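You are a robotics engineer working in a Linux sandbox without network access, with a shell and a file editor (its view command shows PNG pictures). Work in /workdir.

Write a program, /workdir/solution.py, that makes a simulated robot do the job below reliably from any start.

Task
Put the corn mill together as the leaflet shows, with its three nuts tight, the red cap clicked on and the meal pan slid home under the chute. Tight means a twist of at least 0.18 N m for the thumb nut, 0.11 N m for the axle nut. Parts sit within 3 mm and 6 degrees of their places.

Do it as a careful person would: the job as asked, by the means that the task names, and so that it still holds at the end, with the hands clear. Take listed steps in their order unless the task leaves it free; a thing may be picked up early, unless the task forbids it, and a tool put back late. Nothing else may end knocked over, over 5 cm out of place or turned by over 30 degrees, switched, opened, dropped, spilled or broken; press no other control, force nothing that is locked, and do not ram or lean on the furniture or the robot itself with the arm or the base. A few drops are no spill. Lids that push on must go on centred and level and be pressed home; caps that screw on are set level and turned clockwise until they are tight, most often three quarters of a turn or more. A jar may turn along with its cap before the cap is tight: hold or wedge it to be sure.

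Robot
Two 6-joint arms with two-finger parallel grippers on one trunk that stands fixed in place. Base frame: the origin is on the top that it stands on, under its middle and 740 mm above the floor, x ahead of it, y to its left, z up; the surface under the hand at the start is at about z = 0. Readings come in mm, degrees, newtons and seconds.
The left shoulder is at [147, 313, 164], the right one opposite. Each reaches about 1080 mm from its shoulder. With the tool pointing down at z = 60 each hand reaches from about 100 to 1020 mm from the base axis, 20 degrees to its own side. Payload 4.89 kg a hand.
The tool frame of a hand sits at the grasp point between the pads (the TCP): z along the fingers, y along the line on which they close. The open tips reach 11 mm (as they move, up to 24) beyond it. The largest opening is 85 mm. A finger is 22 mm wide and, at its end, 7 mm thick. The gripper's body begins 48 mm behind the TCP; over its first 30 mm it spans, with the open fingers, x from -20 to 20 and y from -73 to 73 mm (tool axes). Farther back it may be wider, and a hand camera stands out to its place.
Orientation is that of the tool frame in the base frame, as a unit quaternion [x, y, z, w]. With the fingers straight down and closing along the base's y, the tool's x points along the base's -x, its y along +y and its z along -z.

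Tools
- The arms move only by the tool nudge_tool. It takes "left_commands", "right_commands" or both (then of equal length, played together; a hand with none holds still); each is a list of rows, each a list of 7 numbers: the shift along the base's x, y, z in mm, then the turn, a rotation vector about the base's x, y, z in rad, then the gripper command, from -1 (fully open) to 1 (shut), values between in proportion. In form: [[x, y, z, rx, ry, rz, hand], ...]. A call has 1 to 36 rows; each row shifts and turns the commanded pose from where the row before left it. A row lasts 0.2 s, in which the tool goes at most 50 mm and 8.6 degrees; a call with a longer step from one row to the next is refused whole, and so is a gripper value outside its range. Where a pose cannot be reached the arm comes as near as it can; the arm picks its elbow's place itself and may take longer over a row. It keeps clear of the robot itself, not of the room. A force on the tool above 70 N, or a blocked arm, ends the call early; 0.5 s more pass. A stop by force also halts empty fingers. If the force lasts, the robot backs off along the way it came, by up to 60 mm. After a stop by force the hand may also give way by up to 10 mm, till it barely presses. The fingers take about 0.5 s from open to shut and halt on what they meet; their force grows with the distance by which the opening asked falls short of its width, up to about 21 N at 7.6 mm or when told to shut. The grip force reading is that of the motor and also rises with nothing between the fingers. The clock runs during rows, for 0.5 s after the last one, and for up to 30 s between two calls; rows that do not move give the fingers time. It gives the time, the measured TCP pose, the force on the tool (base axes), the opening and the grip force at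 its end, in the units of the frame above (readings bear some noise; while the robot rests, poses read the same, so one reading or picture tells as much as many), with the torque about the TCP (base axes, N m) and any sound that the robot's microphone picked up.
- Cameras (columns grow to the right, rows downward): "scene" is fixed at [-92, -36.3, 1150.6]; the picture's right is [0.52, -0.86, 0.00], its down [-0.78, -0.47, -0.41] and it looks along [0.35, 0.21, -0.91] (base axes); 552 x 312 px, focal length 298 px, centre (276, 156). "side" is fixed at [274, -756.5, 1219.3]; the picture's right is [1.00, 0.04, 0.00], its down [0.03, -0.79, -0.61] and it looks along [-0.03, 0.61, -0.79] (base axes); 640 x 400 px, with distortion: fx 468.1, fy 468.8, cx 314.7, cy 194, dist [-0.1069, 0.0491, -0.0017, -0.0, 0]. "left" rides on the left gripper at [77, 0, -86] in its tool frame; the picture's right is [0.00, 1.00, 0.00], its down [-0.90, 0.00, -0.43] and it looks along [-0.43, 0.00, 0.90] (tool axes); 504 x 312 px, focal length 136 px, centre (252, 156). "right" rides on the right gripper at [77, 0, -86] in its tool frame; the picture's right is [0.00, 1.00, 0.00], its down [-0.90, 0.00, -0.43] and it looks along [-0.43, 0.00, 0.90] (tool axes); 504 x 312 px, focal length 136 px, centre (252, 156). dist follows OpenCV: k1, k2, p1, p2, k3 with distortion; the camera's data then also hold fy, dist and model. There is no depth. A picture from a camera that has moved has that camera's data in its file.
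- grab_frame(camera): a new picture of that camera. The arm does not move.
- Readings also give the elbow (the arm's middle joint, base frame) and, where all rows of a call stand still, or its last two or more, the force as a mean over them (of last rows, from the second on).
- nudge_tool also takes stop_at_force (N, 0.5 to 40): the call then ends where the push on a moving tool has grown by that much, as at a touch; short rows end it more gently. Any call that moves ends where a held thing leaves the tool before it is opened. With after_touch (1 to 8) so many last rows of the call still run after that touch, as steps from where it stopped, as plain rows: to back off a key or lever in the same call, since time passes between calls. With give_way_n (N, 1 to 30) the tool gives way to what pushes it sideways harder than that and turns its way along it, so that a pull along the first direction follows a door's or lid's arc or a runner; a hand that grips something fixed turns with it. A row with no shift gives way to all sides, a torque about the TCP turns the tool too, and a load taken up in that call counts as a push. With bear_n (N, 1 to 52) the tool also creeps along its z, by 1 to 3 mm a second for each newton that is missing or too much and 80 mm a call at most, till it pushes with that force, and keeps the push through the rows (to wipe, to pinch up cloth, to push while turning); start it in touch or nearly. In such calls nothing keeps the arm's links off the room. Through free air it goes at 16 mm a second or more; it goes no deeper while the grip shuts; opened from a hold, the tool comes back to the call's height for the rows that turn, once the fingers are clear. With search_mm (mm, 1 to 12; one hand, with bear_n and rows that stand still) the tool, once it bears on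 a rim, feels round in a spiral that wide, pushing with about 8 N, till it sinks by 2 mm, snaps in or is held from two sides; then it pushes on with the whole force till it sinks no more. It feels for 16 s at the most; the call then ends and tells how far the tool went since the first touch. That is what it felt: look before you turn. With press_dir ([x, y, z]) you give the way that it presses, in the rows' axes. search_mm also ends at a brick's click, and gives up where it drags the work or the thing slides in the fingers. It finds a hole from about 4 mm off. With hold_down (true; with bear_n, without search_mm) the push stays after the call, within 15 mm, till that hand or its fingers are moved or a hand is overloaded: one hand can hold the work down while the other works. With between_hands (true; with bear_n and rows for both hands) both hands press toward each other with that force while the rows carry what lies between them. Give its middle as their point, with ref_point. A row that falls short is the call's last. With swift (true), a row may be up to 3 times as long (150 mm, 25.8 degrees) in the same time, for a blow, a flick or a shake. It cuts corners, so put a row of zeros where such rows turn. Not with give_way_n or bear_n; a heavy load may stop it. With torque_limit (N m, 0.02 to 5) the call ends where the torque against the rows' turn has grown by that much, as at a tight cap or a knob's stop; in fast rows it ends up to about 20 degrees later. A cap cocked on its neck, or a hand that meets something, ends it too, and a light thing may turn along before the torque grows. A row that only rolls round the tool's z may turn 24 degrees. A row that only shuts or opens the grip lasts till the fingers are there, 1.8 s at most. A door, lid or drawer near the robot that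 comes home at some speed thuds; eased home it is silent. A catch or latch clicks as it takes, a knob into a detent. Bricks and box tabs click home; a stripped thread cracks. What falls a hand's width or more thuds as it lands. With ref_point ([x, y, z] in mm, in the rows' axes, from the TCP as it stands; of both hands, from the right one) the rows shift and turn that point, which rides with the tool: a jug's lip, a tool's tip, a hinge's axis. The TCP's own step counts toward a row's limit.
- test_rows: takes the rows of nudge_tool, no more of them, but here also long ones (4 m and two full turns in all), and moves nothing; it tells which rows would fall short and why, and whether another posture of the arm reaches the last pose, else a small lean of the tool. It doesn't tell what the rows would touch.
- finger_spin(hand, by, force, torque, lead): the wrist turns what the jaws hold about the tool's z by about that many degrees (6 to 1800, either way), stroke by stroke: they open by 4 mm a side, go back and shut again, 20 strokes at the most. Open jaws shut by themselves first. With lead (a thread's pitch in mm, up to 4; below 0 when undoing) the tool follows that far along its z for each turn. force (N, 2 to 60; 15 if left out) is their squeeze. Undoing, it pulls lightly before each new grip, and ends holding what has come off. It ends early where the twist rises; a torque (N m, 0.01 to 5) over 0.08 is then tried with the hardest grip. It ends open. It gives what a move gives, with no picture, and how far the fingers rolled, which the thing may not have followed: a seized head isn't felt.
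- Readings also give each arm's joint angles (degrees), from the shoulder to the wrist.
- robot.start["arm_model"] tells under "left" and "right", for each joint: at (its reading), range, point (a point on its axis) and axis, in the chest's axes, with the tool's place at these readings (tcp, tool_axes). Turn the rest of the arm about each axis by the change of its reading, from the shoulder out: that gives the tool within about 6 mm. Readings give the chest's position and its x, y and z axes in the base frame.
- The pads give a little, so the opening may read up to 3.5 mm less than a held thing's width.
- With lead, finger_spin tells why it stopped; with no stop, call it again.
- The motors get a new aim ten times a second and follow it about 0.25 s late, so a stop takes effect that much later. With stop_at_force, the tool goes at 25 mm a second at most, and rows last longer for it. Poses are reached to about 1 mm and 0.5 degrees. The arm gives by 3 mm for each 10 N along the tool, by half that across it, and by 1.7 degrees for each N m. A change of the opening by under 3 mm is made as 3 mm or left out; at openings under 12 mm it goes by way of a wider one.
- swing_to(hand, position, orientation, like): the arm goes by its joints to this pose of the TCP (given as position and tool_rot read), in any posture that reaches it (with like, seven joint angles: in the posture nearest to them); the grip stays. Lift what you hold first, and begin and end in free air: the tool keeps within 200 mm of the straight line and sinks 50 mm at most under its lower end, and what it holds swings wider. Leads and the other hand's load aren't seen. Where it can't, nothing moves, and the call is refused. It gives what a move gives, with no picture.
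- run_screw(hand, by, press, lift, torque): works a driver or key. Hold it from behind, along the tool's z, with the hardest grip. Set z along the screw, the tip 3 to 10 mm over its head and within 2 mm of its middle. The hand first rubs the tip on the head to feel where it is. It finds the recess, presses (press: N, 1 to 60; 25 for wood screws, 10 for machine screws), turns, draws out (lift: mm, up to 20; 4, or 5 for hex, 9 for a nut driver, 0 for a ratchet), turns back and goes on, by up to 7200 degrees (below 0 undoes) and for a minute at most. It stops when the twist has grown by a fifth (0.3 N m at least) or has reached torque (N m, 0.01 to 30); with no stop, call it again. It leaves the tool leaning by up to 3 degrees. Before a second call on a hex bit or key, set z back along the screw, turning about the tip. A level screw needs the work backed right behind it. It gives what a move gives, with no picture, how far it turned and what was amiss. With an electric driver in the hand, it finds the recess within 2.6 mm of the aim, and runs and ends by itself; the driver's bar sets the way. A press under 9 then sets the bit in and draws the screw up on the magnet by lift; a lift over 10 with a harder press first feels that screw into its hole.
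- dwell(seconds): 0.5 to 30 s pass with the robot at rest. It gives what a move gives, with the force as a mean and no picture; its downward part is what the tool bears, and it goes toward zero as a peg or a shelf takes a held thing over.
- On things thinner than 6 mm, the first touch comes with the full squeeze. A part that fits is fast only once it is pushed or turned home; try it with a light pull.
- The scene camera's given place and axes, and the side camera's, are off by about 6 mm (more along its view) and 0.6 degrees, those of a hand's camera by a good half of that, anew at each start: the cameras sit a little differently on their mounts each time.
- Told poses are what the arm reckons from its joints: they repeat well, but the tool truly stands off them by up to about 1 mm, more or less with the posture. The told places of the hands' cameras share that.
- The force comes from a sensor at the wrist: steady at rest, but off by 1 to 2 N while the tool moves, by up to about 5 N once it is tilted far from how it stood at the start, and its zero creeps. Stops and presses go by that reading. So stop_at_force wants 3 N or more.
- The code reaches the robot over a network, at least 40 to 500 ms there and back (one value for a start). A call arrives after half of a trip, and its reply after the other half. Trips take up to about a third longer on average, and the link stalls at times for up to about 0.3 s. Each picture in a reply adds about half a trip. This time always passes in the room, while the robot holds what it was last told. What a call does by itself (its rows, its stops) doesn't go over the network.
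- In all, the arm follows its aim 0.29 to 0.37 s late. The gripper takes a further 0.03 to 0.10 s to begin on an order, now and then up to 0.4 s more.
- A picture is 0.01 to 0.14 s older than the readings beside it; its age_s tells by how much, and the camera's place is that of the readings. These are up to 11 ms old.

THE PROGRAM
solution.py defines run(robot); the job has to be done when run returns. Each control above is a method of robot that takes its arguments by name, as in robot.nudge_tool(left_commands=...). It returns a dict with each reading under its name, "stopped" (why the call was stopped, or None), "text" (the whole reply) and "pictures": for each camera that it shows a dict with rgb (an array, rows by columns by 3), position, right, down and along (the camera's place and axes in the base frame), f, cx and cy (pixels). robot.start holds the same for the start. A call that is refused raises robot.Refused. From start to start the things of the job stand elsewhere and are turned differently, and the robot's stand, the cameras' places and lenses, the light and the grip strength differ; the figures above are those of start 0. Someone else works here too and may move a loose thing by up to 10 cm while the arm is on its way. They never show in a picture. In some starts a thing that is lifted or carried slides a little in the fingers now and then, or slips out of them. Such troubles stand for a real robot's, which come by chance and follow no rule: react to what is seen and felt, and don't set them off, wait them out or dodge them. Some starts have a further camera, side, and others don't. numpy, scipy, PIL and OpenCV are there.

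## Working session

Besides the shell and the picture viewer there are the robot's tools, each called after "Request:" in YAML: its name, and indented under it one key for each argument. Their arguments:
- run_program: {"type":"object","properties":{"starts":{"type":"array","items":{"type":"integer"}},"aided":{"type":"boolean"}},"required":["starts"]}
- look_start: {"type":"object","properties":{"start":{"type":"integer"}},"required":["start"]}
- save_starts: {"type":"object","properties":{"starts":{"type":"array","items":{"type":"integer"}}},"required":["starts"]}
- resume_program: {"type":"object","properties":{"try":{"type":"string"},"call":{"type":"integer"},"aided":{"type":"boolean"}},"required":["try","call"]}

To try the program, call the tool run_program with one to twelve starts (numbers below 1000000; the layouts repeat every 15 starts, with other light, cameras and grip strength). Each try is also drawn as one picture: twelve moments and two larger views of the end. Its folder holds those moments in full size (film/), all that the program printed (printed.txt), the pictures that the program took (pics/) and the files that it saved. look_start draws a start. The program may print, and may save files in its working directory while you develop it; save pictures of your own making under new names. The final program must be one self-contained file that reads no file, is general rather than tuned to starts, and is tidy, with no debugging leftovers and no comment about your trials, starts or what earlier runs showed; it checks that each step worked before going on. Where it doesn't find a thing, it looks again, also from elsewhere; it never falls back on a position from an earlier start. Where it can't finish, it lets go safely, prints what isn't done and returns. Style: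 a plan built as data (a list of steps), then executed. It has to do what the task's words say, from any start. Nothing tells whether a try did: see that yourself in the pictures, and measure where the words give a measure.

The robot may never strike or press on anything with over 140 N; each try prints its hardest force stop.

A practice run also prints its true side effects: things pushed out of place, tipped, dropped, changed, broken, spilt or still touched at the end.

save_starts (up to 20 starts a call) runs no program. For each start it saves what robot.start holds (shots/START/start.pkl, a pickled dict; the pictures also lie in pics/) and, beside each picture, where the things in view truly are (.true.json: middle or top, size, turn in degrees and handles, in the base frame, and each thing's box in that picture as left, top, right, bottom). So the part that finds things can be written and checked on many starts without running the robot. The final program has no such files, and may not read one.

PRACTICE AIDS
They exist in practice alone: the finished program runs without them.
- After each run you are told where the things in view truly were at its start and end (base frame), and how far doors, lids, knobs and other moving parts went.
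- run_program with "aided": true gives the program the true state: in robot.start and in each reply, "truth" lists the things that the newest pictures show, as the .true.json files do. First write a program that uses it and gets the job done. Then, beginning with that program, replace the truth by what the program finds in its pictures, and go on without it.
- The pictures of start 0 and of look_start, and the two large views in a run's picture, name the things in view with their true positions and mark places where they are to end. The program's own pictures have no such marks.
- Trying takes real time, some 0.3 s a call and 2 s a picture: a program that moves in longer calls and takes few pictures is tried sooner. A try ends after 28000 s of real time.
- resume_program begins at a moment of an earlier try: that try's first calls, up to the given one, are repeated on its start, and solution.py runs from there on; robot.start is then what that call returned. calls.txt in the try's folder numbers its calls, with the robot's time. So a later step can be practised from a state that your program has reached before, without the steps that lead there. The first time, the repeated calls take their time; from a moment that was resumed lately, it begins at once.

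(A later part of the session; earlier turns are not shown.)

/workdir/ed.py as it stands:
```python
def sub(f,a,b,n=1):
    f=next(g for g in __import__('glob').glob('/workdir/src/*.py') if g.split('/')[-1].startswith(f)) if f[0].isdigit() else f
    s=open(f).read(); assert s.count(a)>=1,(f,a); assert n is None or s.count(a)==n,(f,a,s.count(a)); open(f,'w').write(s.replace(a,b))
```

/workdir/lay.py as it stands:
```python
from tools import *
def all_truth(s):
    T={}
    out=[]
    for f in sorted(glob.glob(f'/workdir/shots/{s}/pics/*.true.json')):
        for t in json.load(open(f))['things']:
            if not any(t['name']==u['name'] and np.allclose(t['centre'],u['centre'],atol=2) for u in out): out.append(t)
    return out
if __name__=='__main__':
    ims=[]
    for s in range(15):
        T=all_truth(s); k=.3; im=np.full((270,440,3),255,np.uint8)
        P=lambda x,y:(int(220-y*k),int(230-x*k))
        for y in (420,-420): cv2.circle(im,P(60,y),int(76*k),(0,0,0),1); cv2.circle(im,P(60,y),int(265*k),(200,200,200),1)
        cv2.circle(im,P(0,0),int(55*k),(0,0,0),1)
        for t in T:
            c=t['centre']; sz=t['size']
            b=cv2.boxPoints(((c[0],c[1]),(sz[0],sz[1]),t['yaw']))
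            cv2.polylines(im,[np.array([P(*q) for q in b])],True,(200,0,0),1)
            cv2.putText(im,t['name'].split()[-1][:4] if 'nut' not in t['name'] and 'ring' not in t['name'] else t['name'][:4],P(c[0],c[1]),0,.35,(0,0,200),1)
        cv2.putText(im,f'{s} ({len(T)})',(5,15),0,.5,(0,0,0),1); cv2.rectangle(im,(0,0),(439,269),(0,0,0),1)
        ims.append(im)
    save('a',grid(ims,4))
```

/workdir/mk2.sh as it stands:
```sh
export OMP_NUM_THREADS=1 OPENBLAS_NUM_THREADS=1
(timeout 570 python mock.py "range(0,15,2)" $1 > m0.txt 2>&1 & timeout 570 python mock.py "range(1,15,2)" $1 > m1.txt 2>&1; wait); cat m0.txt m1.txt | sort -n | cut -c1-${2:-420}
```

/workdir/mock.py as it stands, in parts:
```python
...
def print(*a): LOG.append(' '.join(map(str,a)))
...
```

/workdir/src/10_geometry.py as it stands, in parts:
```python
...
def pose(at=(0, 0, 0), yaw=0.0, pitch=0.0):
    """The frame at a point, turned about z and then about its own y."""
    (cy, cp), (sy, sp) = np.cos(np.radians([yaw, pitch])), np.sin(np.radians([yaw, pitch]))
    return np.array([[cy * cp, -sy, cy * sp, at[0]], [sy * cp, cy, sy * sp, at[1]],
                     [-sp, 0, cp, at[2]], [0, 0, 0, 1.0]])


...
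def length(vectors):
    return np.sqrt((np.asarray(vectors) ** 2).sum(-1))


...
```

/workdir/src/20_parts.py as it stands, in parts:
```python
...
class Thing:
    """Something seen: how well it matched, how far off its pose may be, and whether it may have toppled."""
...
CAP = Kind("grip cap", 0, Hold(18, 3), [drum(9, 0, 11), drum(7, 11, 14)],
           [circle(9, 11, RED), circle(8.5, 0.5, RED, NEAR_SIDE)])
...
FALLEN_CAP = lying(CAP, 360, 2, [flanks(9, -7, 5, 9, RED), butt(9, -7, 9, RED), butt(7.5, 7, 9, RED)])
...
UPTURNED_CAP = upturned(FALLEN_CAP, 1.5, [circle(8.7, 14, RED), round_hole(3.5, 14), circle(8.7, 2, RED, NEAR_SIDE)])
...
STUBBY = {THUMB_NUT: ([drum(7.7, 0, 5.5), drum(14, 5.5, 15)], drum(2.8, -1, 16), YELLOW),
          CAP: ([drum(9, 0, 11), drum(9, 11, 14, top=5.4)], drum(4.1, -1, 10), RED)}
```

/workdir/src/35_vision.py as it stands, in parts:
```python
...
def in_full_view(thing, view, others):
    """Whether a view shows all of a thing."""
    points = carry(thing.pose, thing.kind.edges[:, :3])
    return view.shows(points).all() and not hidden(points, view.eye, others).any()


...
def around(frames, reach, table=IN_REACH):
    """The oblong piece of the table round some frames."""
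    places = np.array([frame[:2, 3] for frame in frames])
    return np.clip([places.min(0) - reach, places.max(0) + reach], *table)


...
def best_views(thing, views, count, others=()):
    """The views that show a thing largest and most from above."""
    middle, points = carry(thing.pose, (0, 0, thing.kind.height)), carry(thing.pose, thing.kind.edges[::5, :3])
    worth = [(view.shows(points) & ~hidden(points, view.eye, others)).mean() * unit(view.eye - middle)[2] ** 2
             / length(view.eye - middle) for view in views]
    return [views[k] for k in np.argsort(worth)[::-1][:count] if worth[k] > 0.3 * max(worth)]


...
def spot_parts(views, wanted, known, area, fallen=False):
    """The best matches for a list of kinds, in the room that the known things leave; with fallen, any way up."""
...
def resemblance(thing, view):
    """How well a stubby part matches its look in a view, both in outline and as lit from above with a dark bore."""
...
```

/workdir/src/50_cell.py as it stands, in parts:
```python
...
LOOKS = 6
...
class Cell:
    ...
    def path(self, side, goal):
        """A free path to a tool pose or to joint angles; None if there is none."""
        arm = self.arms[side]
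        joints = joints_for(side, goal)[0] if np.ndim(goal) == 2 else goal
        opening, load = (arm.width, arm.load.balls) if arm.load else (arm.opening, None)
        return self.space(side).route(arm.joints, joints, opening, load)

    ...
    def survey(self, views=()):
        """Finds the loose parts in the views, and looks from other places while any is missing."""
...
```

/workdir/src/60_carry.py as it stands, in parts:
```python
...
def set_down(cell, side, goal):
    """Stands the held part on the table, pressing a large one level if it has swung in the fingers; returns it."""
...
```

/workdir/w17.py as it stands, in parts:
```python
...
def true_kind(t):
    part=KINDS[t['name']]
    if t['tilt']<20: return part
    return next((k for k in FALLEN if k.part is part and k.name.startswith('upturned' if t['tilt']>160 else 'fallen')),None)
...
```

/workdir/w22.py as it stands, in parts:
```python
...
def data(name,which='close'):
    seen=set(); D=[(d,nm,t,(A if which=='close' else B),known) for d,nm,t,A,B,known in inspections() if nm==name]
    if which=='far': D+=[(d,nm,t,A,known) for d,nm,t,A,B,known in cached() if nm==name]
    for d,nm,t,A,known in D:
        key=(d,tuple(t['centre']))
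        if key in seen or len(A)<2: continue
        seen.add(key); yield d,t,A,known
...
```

```bash
cd /workdir && export OMP_NUM_THREADS=1 OPENBLAS_NUM_THREADS=1; cat > w31.py <<'EOF'
exec(open('w22.py').read().split("SHAPES=")[0]); exec("def data"+open('w22.py').read().split("def data")[1].split("if __name__")[0])
for d,t,A,known in data("grip cap","close"):
    K=true_kind(t) or CAP; P=pose((*t['centre'][:2],0))
    if K is UPTURNED_CAP: continue
    f=spot_parts(A,[K.part],known,around([P],150),fallen=True); seen=f[0] if f else Thing(K.part,P@pose((1.5,1.5,0)))
    W=[v for v in A if in_full_view(seen,v,known)]
    S=best_views(seen,W or A,4,known)
    if not S: continue
    up=[resemblance(Thing(CAP,pose(seen.pose[:3,3])),v) for v in S]
    ly=np.array([[resemblance(Thing(FALLEN_CAP,pose(seen.pose[:3,3],y)),v) for v in S] for y in range(0,360,15)])
    b=ly.mean(1).argmax()
    print(d[-2:],K.name,len(A),len(W),'margin %.2f'%(100*(ly[b].mean()-np.mean(up))),100*(ly[b]-up),np.array([length(v.eye-P[:3,3]) for v in S]).round(),flush=True)
EOF
timeout 500 python w31.py
```

```text
61 grip cap 4 4 margin -0.91 [-1.25 -0.4  -1.04 -0.93] [171. 172. 198. 199.]
61 grip cap 4 4 margin -0.73 [-0.25  0.11 -0.54 -2.24] [171. 171. 197. 198.]
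61 grip cap 4 3 margin -0.82 [-0.01 -0.05 -2.41] [170. 198. 199.]
62 grip cap 4 4 margin -0.89 [-0.48  0.09 -2.59 -0.58] [164. 155. 156. 158.]
62 grip cap 4 4 margin -0.77 [-0.27 -2.32 -0.06 -0.44] [165. 165. 156. 157.]
62 grip cap 4 4 margin -1.43 [ 0.45 -1.   -3.58 -1.57] [166. 156. 156. 158.]
64 grip cap 4 4 margin -0.90 [-0.36 -0.91 -1.4  -0.95] [174. 164. 165. 165.]
64 grip cap 4 4 margin -0.86 [ 0.18 -2.59 -0.33 -0.71] [174. 162. 166. 166.]
64 grip cap 4 4 margin -0.26 [ 0.1  -0.9  -0.28  0.03] [173. 165. 165. 164.]
66 grip cap 4 4 margin -1.10 [ 0.45 -2.3  -1.99 -0.56] [168. 159. 159. 159.]
66 grip cap 4 4 margin -1.32 [-1.68 -0.94 -1.81 -0.83] [168. 168. 160. 159.]
66 grip cap 4 4 margin -0.74 [-0.97  0.73 -0.05 -2.66] [167. 168. 157. 162.]
66 grip cap 4 4 margin -0.90 [-2.04  0.34 -1.82 -0.08] [168. 168. 159. 159.]
66 fallen grip cap 4 4 margin 1.07 [1.1  0.19 1.02 1.96] [168. 158. 159. 160.]
66 fallen grip cap 4 4 margin 2.00 [1.23 1.94 2.89 1.92] [169. 160. 161. 162.]
66 grip cap 4 4 margin -0.69 [-0.43 -1.46 -0.17 -0.68] [168. 159. 159. 160.]
67 grip cap 4 4 margin -1.03 [-3.62 -0.39 -1.7   1.6 ] [189. 164. 191. 156.]
67 grip cap 4 4 margin -0.97 [-0.78 -1.53 -0.76 -0.82] [173. 164. 164. 163.]
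67 grip cap 4 4 margin -0.48 [-1.79  0.7  -0.33 -0.49] [172. 173. 163. 165.]
67 fallen grip cap 4 4 margin 1.96 [1.5  2.82 1.43 2.11] [163. 164. 163. 164.]
67 grip cap 4 4 margin -1.39 [-0.98 -0.65 -2.9  -1.02] [163. 163. 163. 163.]
69 grip cap 4 3 margin 4.94 [0.56 5.84 8.42] [201. 201. 165.]
69 grip cap 4 3 margin 9.45 [ 8.78  8.39 11.18] [174. 200. 164.]
70 grip cap 4 2 margin -3.68 [-3.2  -4.16] [185. 185.]
70 grip cap 4 4 margin -1.33 [-0.15 -1.22 -2.86 -1.09] [184. 184. 185. 155.]
70 grip cap 4 1 margin 0.26 [0.26] [157.]
71 grip cap 4 4 margin -0.77 [-0.98 -0.82 -1.15 -0.12] [167. 163. 164. 166.]
71 fallen grip cap 4 4 margin 1.99 [2.04 1.93 1.74 2.26] [166. 165. 166. 165.]
71 grip cap 4 4 margin -0.97 [-1.24 -0.66 -1.68 -0.28] [166. 166. 165. 165.]
71 grip cap 4 4 margin -0.79 [-1.09 -0.28 -0.22 -1.58] [166. 162. 164. 165.]
72 grip cap 4 4 margin -0.31 [-0.66  0.67 -0.86 -0.37] [326. 327. 327. 327.]
72 grip cap 4 4 margin -2.06 [-3.89 -2.28 -1.49 -0.58] [194. 194. 264. 165.]
72 grip cap 4 4 margin -2.12 [-3.19 -3.22 -1.58 -0.5 ] [194. 194. 265. 166.]
73 grip cap 4 4 margin -1.17 [-3.3   0.08 -1.28 -0.19] [168. 166. 169. 170.]
73 fallen grip cap 4 4 margin 2.13 [1.91 2.69 2.45 1.49] [169. 167. 167. 168.]
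73 grip cap 4 4 margin -0.46 [ 0.48 -0.32 -1.07 -0.94] [170. 167. 168. 169.]
73 grip cap 4 4 margin -0.26 [ 0.05  0.24 -0.17 -1.16] [169. 171. 169. 170.]
74 grip cap 4 4 margin -1.18 [-3.45 -0.47 -0.06 -0.73] [186. 186. 157. 157.]
74 fallen grip cap 4 4 margin 1.08 [0.17 0.75 2.13 1.26] [158. 158. 157. 157.]
74 fallen grip cap 4 4 margin 1.42 [1.68 1.51 1.07 1.41] [155. 158. 158. 154.]
74 grip cap 4 3 margin -0.36 [-1.06  0.26 -0.28] [158. 186. 156.]
74 fallen grip cap 4 4 margin 1.04 [1.79 0.35 1.15 0.88] [156. 157. 155. 157.]
75 grip cap 4 3 margin -0.52 [ 0.16 -0.72 -0.99] [166. 194. 164.]
75 grip cap 4 3 margin 0.16 [ 0.26 -0.42  0.63] [165. 192. 162.]
75 fallen grip cap 4 4 margin 1.74 [-0.12  2.03  2.36  2.7 ] [161. 159. 161. 162.]
75 grip cap 4 4 margin -1.57 [-2.2  -1.11 -0.6  -2.39] [162. 160. 161. 161.]
76 grip cap 4 4 margin -1.28 [-2.98 -0.74 -1.23 -0.17] [167. 168. 194. 194.]
76 grip cap 4 4 margin -1.38 [-1.47 -0.24 -3.14 -0.67] [167. 167. 194. 194.]
76 grip cap 4 4 margin -0.76 [-1.07 -0.26 -1.84  0.12] [167. 167. 195. 195.]
77 fallen grip cap 4 4 margin 1.94 [2.35 1.54 1.97 1.89] [164. 164. 162. 165.]
77 fallen grip cap 4 4 margin 1.27 [1.54 1.03 1.37 1.17] [163. 163. 165. 162.]
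78 fallen grip cap 4 4 margin 2.55 [1.65 3.28 2.91 2.34] [164. 163. 163. 165.]
78 grip cap 4 4 margin -1.54 [-2.49 -0.72 -0.85 -2.12] [164. 165. 163. 164.]
78 grip cap 4 4 margin -1.50 [ 0.54 -2.8  -2.1  -1.63] [165. 167. 163. 165.]
78 grip cap 4 4 margin -1.02 [ 0.33 -0.17 -1.71 -2.53] [166. 164. 164. 164.]
79 fallen grip cap 4 4 margin 0.51 [ 0.02 -0.14  1.32  0.84] [174. 174. 172. 171.]
79 fallen grip cap 4 4 margin 1.18 [1.71 0.55 1.47 0.98] [200. 201. 200. 172.]
79 grip cap 4 4 margin -0.21 [ 0.26 -2.12  0.51  0.5 ] [173. 174. 200. 172.]
```

```bash
cd /workdir && cat > /tmp/e.py <<'EOF'
import sys; sys.path.insert(0,'/workdir')
from ed import sub
sub('35','0.8, 0.006','0.8, 0.004')
sub('60','''pressing a large one level if it has swung in the fingers; returns it."""''','''pressing a large one level if it has swung in the fingers."""''')
sub('60','''    cell.loose.append(Thing(kind, goal))
    return cell.loose[-1]
''','''    cell.loose.append(Thing(kind, goal, upset=kind.part in STUBBY))
''')
sub('60','set_down(cell, plan.side, goal).upset = kind.part in STUBBY','set_down(cell, plan.side, goal)')
sub('50','''        for _ in range(LOOKS):
            parts''','''        surveys = 0
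        for _ in range(LOOKS):
            parts''')
sub('50','''            else:
                self.survey()
        raise''','''            elif surveys < SURVEYS:
                surveys += 1
                self.survey()
        raise''')
sub('50','LOOKS = 6','LOOKS, SURVEYS = 8, 3')
EOF
python /tmp/e.py; python lint.py; cat build.py; bash mk2.sh
```

```text
dups []
unused ['run']
unused methods []
unused attrs set()
undefined step top
undefined y top
"""build.py [dev files...]: solution.py = src/*.py (+ dev files)"""
import glob,sys
s=''.join(open(f).read() for f in sorted(glob.glob('/workdir/src/*.py')))
for f in sys.argv[1:]: s+='\n\n'+open(f).read()
open('/workdir/solution.py','w').write(s); compile(s,'solution.py','exec'); print(len(s.splitlines()),'lines')
                                                                       ~~~^^^
                                                                       ~~~^^^
                                                     ~~~^^^^^^^^^^^
                                                     ~~~^^^^^^^^^^^
    R=Fake(pickle.load(open(f'/workdir/shots/{LAY}/start.pkl','rb'))); run(R)
    R=Fake(pickle.load(open(f'/workdir/shots/{LAY}/start.pkl','rb'))); run(R)
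    def carry_out(cell,step): G['step']=step; return _co(cell,step)
    def carry_out(cell,step): G['step']=step; return _co(cell,step)
  File "/workdir/mock.py", line 79, in carry_out
  File "/workdir/mock.py", line 79, in carry_out
  File "/workdir/mock.py", line 94, in <module>
  File "/workdir/mock.py", line 94, in <module>
  File "<string>", line 1389, in inspect
  File "<string>", line 1389, in inspect
  File "<string>", line 1403, in find
  File "<string>", line 1403, in find
  File "<string>", line 1992, in fetch
  File "<string>", line 1992, in fetch
  File "<string>", line 2014, in carry_out
  File "<string>", line 2014, in carry_out
  File "<string>", line 2037, in run
  File "<string>", line 2037, in run
  File "<string>", line 900, in __init__
  File "<string>", line 900, in __init__
  File "<string>", line 998, in spot_parts
  File "<string>", line 998, in spot_parts
AttributeError: 'NoneType' object has no attribute 'free'
AttributeError: 'NoneType' object has no attribute 'free'
Traceback (most recent call last):
Traceback (most recent call last):
1 None 16 sim 738 cpu 39 ['stage feed worm True', 'stage spacing collar True', 'stage axle nut True']
3 None 16 sim 680 cpu 23 ['stage meal pan True']
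5 None 16 sim 644 cpu 24 []
```

```bash
cd /workdir && cat > /tmp/e.py <<'EOF'
import sys; sys.path.insert(0,'/workdir')
from ed import sub
sub('60','def set_down(cell, side, goal):','def set_down(cell, side, goal, unsure=True):')
sub('60','upset=kind.part in STUBBY))','upset=unsure and kind.part in STUBBY))')
sub('60','set_down(cell, plan.side, plan.goal)','set_down(cell, plan.side, plan.goal, unsure=False)')
EOF
python /tmp/e.py; python lint.py; bash mk2.sh
```

```text
dups []
unused ['run']
unused methods []
unused attrs set()
undefined step top
undefined y top
0 None 15 sim 804 cpu 45 ['stage cone burr True', 'stage burr ring True', 'stage axle nut True', 'stage grip cap True']
1 None 16 sim 738 cpu 38 ['stage feed worm True', 'stage spacing collar True', 'stage axle nut True']
2 None 16 sim 742 cpu 40 ['stage square drive sleeve True', 'stage cone burr True', 'stage thumb nut True']
3 None 16 sim 680 cpu 23 ['stage meal pan True']
4 None 16 sim 710 cpu 28 ['stage burr ring True', 'stage thumb nut True']
5 None 16 sim 644 cpu 24 []
6 None 16 sim 722 cpu 34 ['stage meal pan True', 'stage thumb nut True']
7 None 16 sim 728 cpu 39 ['stage stud spacer True', 'stage thumb nut True', 'stage grip cap True']
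8 None 16 sim 662 cpu 21 []
9 None 16 sim 739 cpu 38 ['stage cone burr True', 'stage stud spacer True', 'stage grip cap True']
10 None 16 sim 673 cpu 30 ['stage stud spacer True']
11 None 16 sim 672 cpu 29 ['stage thumb nut True']
12 None 16 sim 713 cpu 36 ['stage meal pan True', 'stage crank grip True']
13 None 16 sim 666 cpu 21 []
14 None 16 sim 642 cpu 23 []
```

```bash
cd /workdir; head -c 1500 m0.txt; echo; sed -n 1,100p mock.py
```

```text
0 None 15 sim 804 cpu 45 ['stage cone burr True', 'stage burr ring True', 'stage axle nut True', 'stage grip cap True']
2 None 16 sim 742 cpu 40 ['stage square drive sleeve True', 'stage cone burr True', 'stage thumb nut True']
4 None 16 sim 710 cpu 28 ['stage burr ring True', 'stage thumb nut True']
6 None 16 sim 722 cpu 34 ['stage meal pan True', 'stage thumb nut True']
8 None 16 sim 662 cpu 21 []
10 None 16 sim 673 cpu 30 ['stage stud spacer True']
12 None 16 sim 713 cpu 36 ['stage meal pan True', 'stage crank grip True']
14 None 16 sim 642 cpu 23 []

"""kinematic mock: planning and paths only.  python mock.py layouts [seed]"""
import glob,pickle,sys,time,json
exec(''.join(open(f).read() for f in sorted(glob.glob('/workdir/src/*.py'))))
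from lay import all_truth
np.set_printoptions(suppress=True,precision=1,linewidth=160)
KINDS={k.name:k for k in PARTS}
def true_pose(t):
    P=pose((*t['centre'][:2],0),t['yaw'])
    return {'meal pan':P@pose(yaw=90),'mill crank':P@pose((-16.5,0,0))}.get(t['name'],P)
class Fake:
    class Refused(Exception): pass
    def __init__(s,start):
        s.start={k:v for k,v in start.items() if k!='pictures'}; s.rd=dict(s.start); s.t=0; s.width=None; s.cmd={}
        for h in SIDES:
            P=pose(s.rd[h+'_position']); P[:3,:3]=Rotation.from_quat(s.rd[h+'_tool_rot']).as_matrix(); s.cmd[h]=P
    def bad(s,h,P,w):
        oj=np.array(s.rd[OTHER[h]+'_joint angles'])[[0,1,3,4,5,6]]
        if P[2,3]>260 or length(P[:2,3]-[60,420*np.sign(P[1,3])])>330: return not np.isfinite(joints_for(h,P)).all()
        sp=Space(h,[],oj); j=joints_for(h,P); return not np.isfinite(j).all() or sp.clearance(j,w)[0]<STRICT*np.sin(yaw_of(P)/20+LAY)*(P[2,3]>0)-(0 if STRICT else 4)
    def test_rows(s,**k):
        h='left' if 'left_commands' in k else 'right'; rows=np.array(k[h+'_commands']); P=s.cmd[h]; assert len(rows)<=36
        if length(rows[:,:3]).sum()>4000 or length(rows[:,3:6]).sum()>4*np.pi: raise s.Refused('long')
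        for r in rows:
            P=P.copy(); P[:3,3]+=r[:3]; P[:3,:3]=Rotation.from_rotvec(r[3:6]).as_matrix()@P[:3,:3]
            if P[2,3]>60 and s.bad(h,P,s.rd[h+'_gripper_width']): LOG.append('short'); return dict(text='would fall short')
        return dict(text='ok')
    def nudge_tool(s,**k):
        h='left' if 'left_commands' in k else 'right'; rows=np.array(k[h+'_commands']); P=s.cmd[h]; stopped=None
        assert len(rows)<=36
        if 'stop_at_force' in k and abs(rows[:,0].sum())>30 and abs(rows[:,2].sum())<3: rows=rows[:-3]; stopped='force'
        for r in rows:
            a=np.degrees(length(r[3:6])); roll=abs(unit(r[3:6])@P[:3,2])>.995
            if length(r[:3])>50 or a>(24 if roll else 8.6): raise s.Refused(f'row {r}')
            P=P.copy(); P[:3,3]+=r[:3]; P[:3,:3]=Rotation.from_rotvec(r[3:6]).as_matrix()@P[:3,:3]
            j=joints_for(h,P)[0]
            if not np.isfinite(j).all(): LOG.append(f'UNREACHABLE {h} {P[:3,3]}'); raise s.Refused('unreachable')
        s.cmd[h]=P; s.t+=.2*len(rows)+.8; w=(1-rows[-1,6])/2*85
        s.rd.update({h+'_position':P[:3,3].tolist(),h+'_tool_rot':Rotation.from_matrix(P[:3,:3]).as_quat().tolist(),h+'_joint angles':[j[0],j[1],0,*j[2:]],h+'_gripper_width':w if w>1 else s.width,'stopped':stopped})
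        return dict(s.rd)
MILLS=pickle.load(open('/workdir/mills.pkl','rb'))
def prepare(self):
    m,l=MILLS[LAY]; m=pose((*(m[:2,3]/10).round()*10,0)); self.mill=Thing(MILL,m,doubt=0); self.leaflet=Thing(LEAFLET,l,doubt=3); self.mill_for={h:m for h in SIDES}; self.table=IN_REACH
    self.loose=[Thing(KINDS[t['name']],true_pose(t)) for t in all_truth(LAY) if t['name'] in KINDS]
    G['have']=[t.kind for t in self.loose]
    for k in PARTS:
        for _ in range(k.count-G['have'].count(k)): 
            t=Thing(k,pose((300,0,0))); self.table_points=[u.pose[:2,3] for u in self.things]; t.pose=free_spots(self,t)[0]; self.loose.append(t)
    self.table_points=[t.pose[:2,3] for t in self.things]; G['cell']=self
    for side in SIDES: self.make_way(side); self.look_over(side,SURVEY)
Cell.prepare=prepare; Cell.look=lambda self,side:None
def review(self,side,view,target):
    self.robot.width=target.kind.hold.width
    if RNG is not None and RNG.random()<PM and not getattr(target,'moved',0):
        target.moved=1; hull=cv2.convexHull(np.array(self.table_points,np.float32))
        for _ in range(50):
            a=RNG.uniform(0,6.28); P=shifted(target.pose,RNG.uniform(50,100)*np.array([np.cos(a),np.sin(a),0]))@pose(yaw=RNG.uniform(-25,25))
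            g=carry(P,target.kind.balls[:,:3])
            if cv2.pointPolygonTest(hull,tuple(P[:2,3]),True)>-40 and depth_off(FEET,g).min()>20 and all(depth_off(o.kind.solids,carry(inverse(o.pose),g)).min()>18 for o in self.others(target)): target.pose=P; return False
    return True
Cell.review=review
def fit(thing,*a,**k): return replace(thing,match=.9)
def tell_apart(*a): pass
def pin_offset(*a): return np.zeros(3)
def sink(arm,z,edges):
    low=G['step'].lowest; arm.move(at_height(arm.aim,max(z,low)+arm.aim[2,3]-foot_of(arm)),4.5); return z<low
def tighten(arm,step,slack): return .3
_f=Arm.follow
def follow(self,poses,**o):
    r=_f(self,poses,**o)
    if 'torque_limit' in o:
        G['n']=G.get('n',0)+1
        if G['n']%7==0: return 'torque'
    if 'torque_limit' in o:
        room=G['cell'].space(self.side).room_at(np.array(poses),self.width+8).min()
        if room<-3: LOG.append(f'stroke room {room:.0f} {G["step"].kind.name} {self.side}')
    return r
Arm.follow=follow
_co=carry_out
def carry_out(cell,step): G['step']=step; return _co(cell,step)
_stage=stage
def stage(cell,thing,*a):
    r=_stage(cell,thing,*a); LOG.append(f'stage {thing.kind.name} {r}'); return r
def cap_mock(cell,side,step):
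    seat=slip_on(cell,side,step); cell.robot.width=27; over=centre_crank(cell,side,step.seat[2]); cell.arms[side].align(over); withdraw(cell,side); return seat
for s in PLAN:
    if s.kind is CAP: s.skill=cap_mock
_p=print
def print(*a): LOG.append(' '.join(map(str,a)))
G={}; PM=.35; STRICT=float(__import__("os").environ.get("STRICT",0))
if __name__=='__main__':
    for LAY in eval(sys.argv[1]):
      for seed in (eval(sys.argv[2]) if len(sys.argv)>2 else [None]):
        RNG=None if seed is None else np.random.default_rng(seed*100+LAY); LOG=[]; G.clear(); t0=time.process_time()
        R=Fake(pickle.load(open(f'/workdir/shots/{LAY}/start.pkl','rb'))); run(R)
        _p(LAY,seed,len(G['have']),'sim %.0f cpu %.0f'%(R.t,time.process_time()-t0),[l for l in LOG if 'been moved' not in l],flush=True)
```

```bash
cd /workdir && cp -r src src_ctx11a && python build.py && awk 'length>120' solution.py | wc -l && grep -n "truth\|open(\|pickle" solution.py
```

```text
2042 lines
0
```

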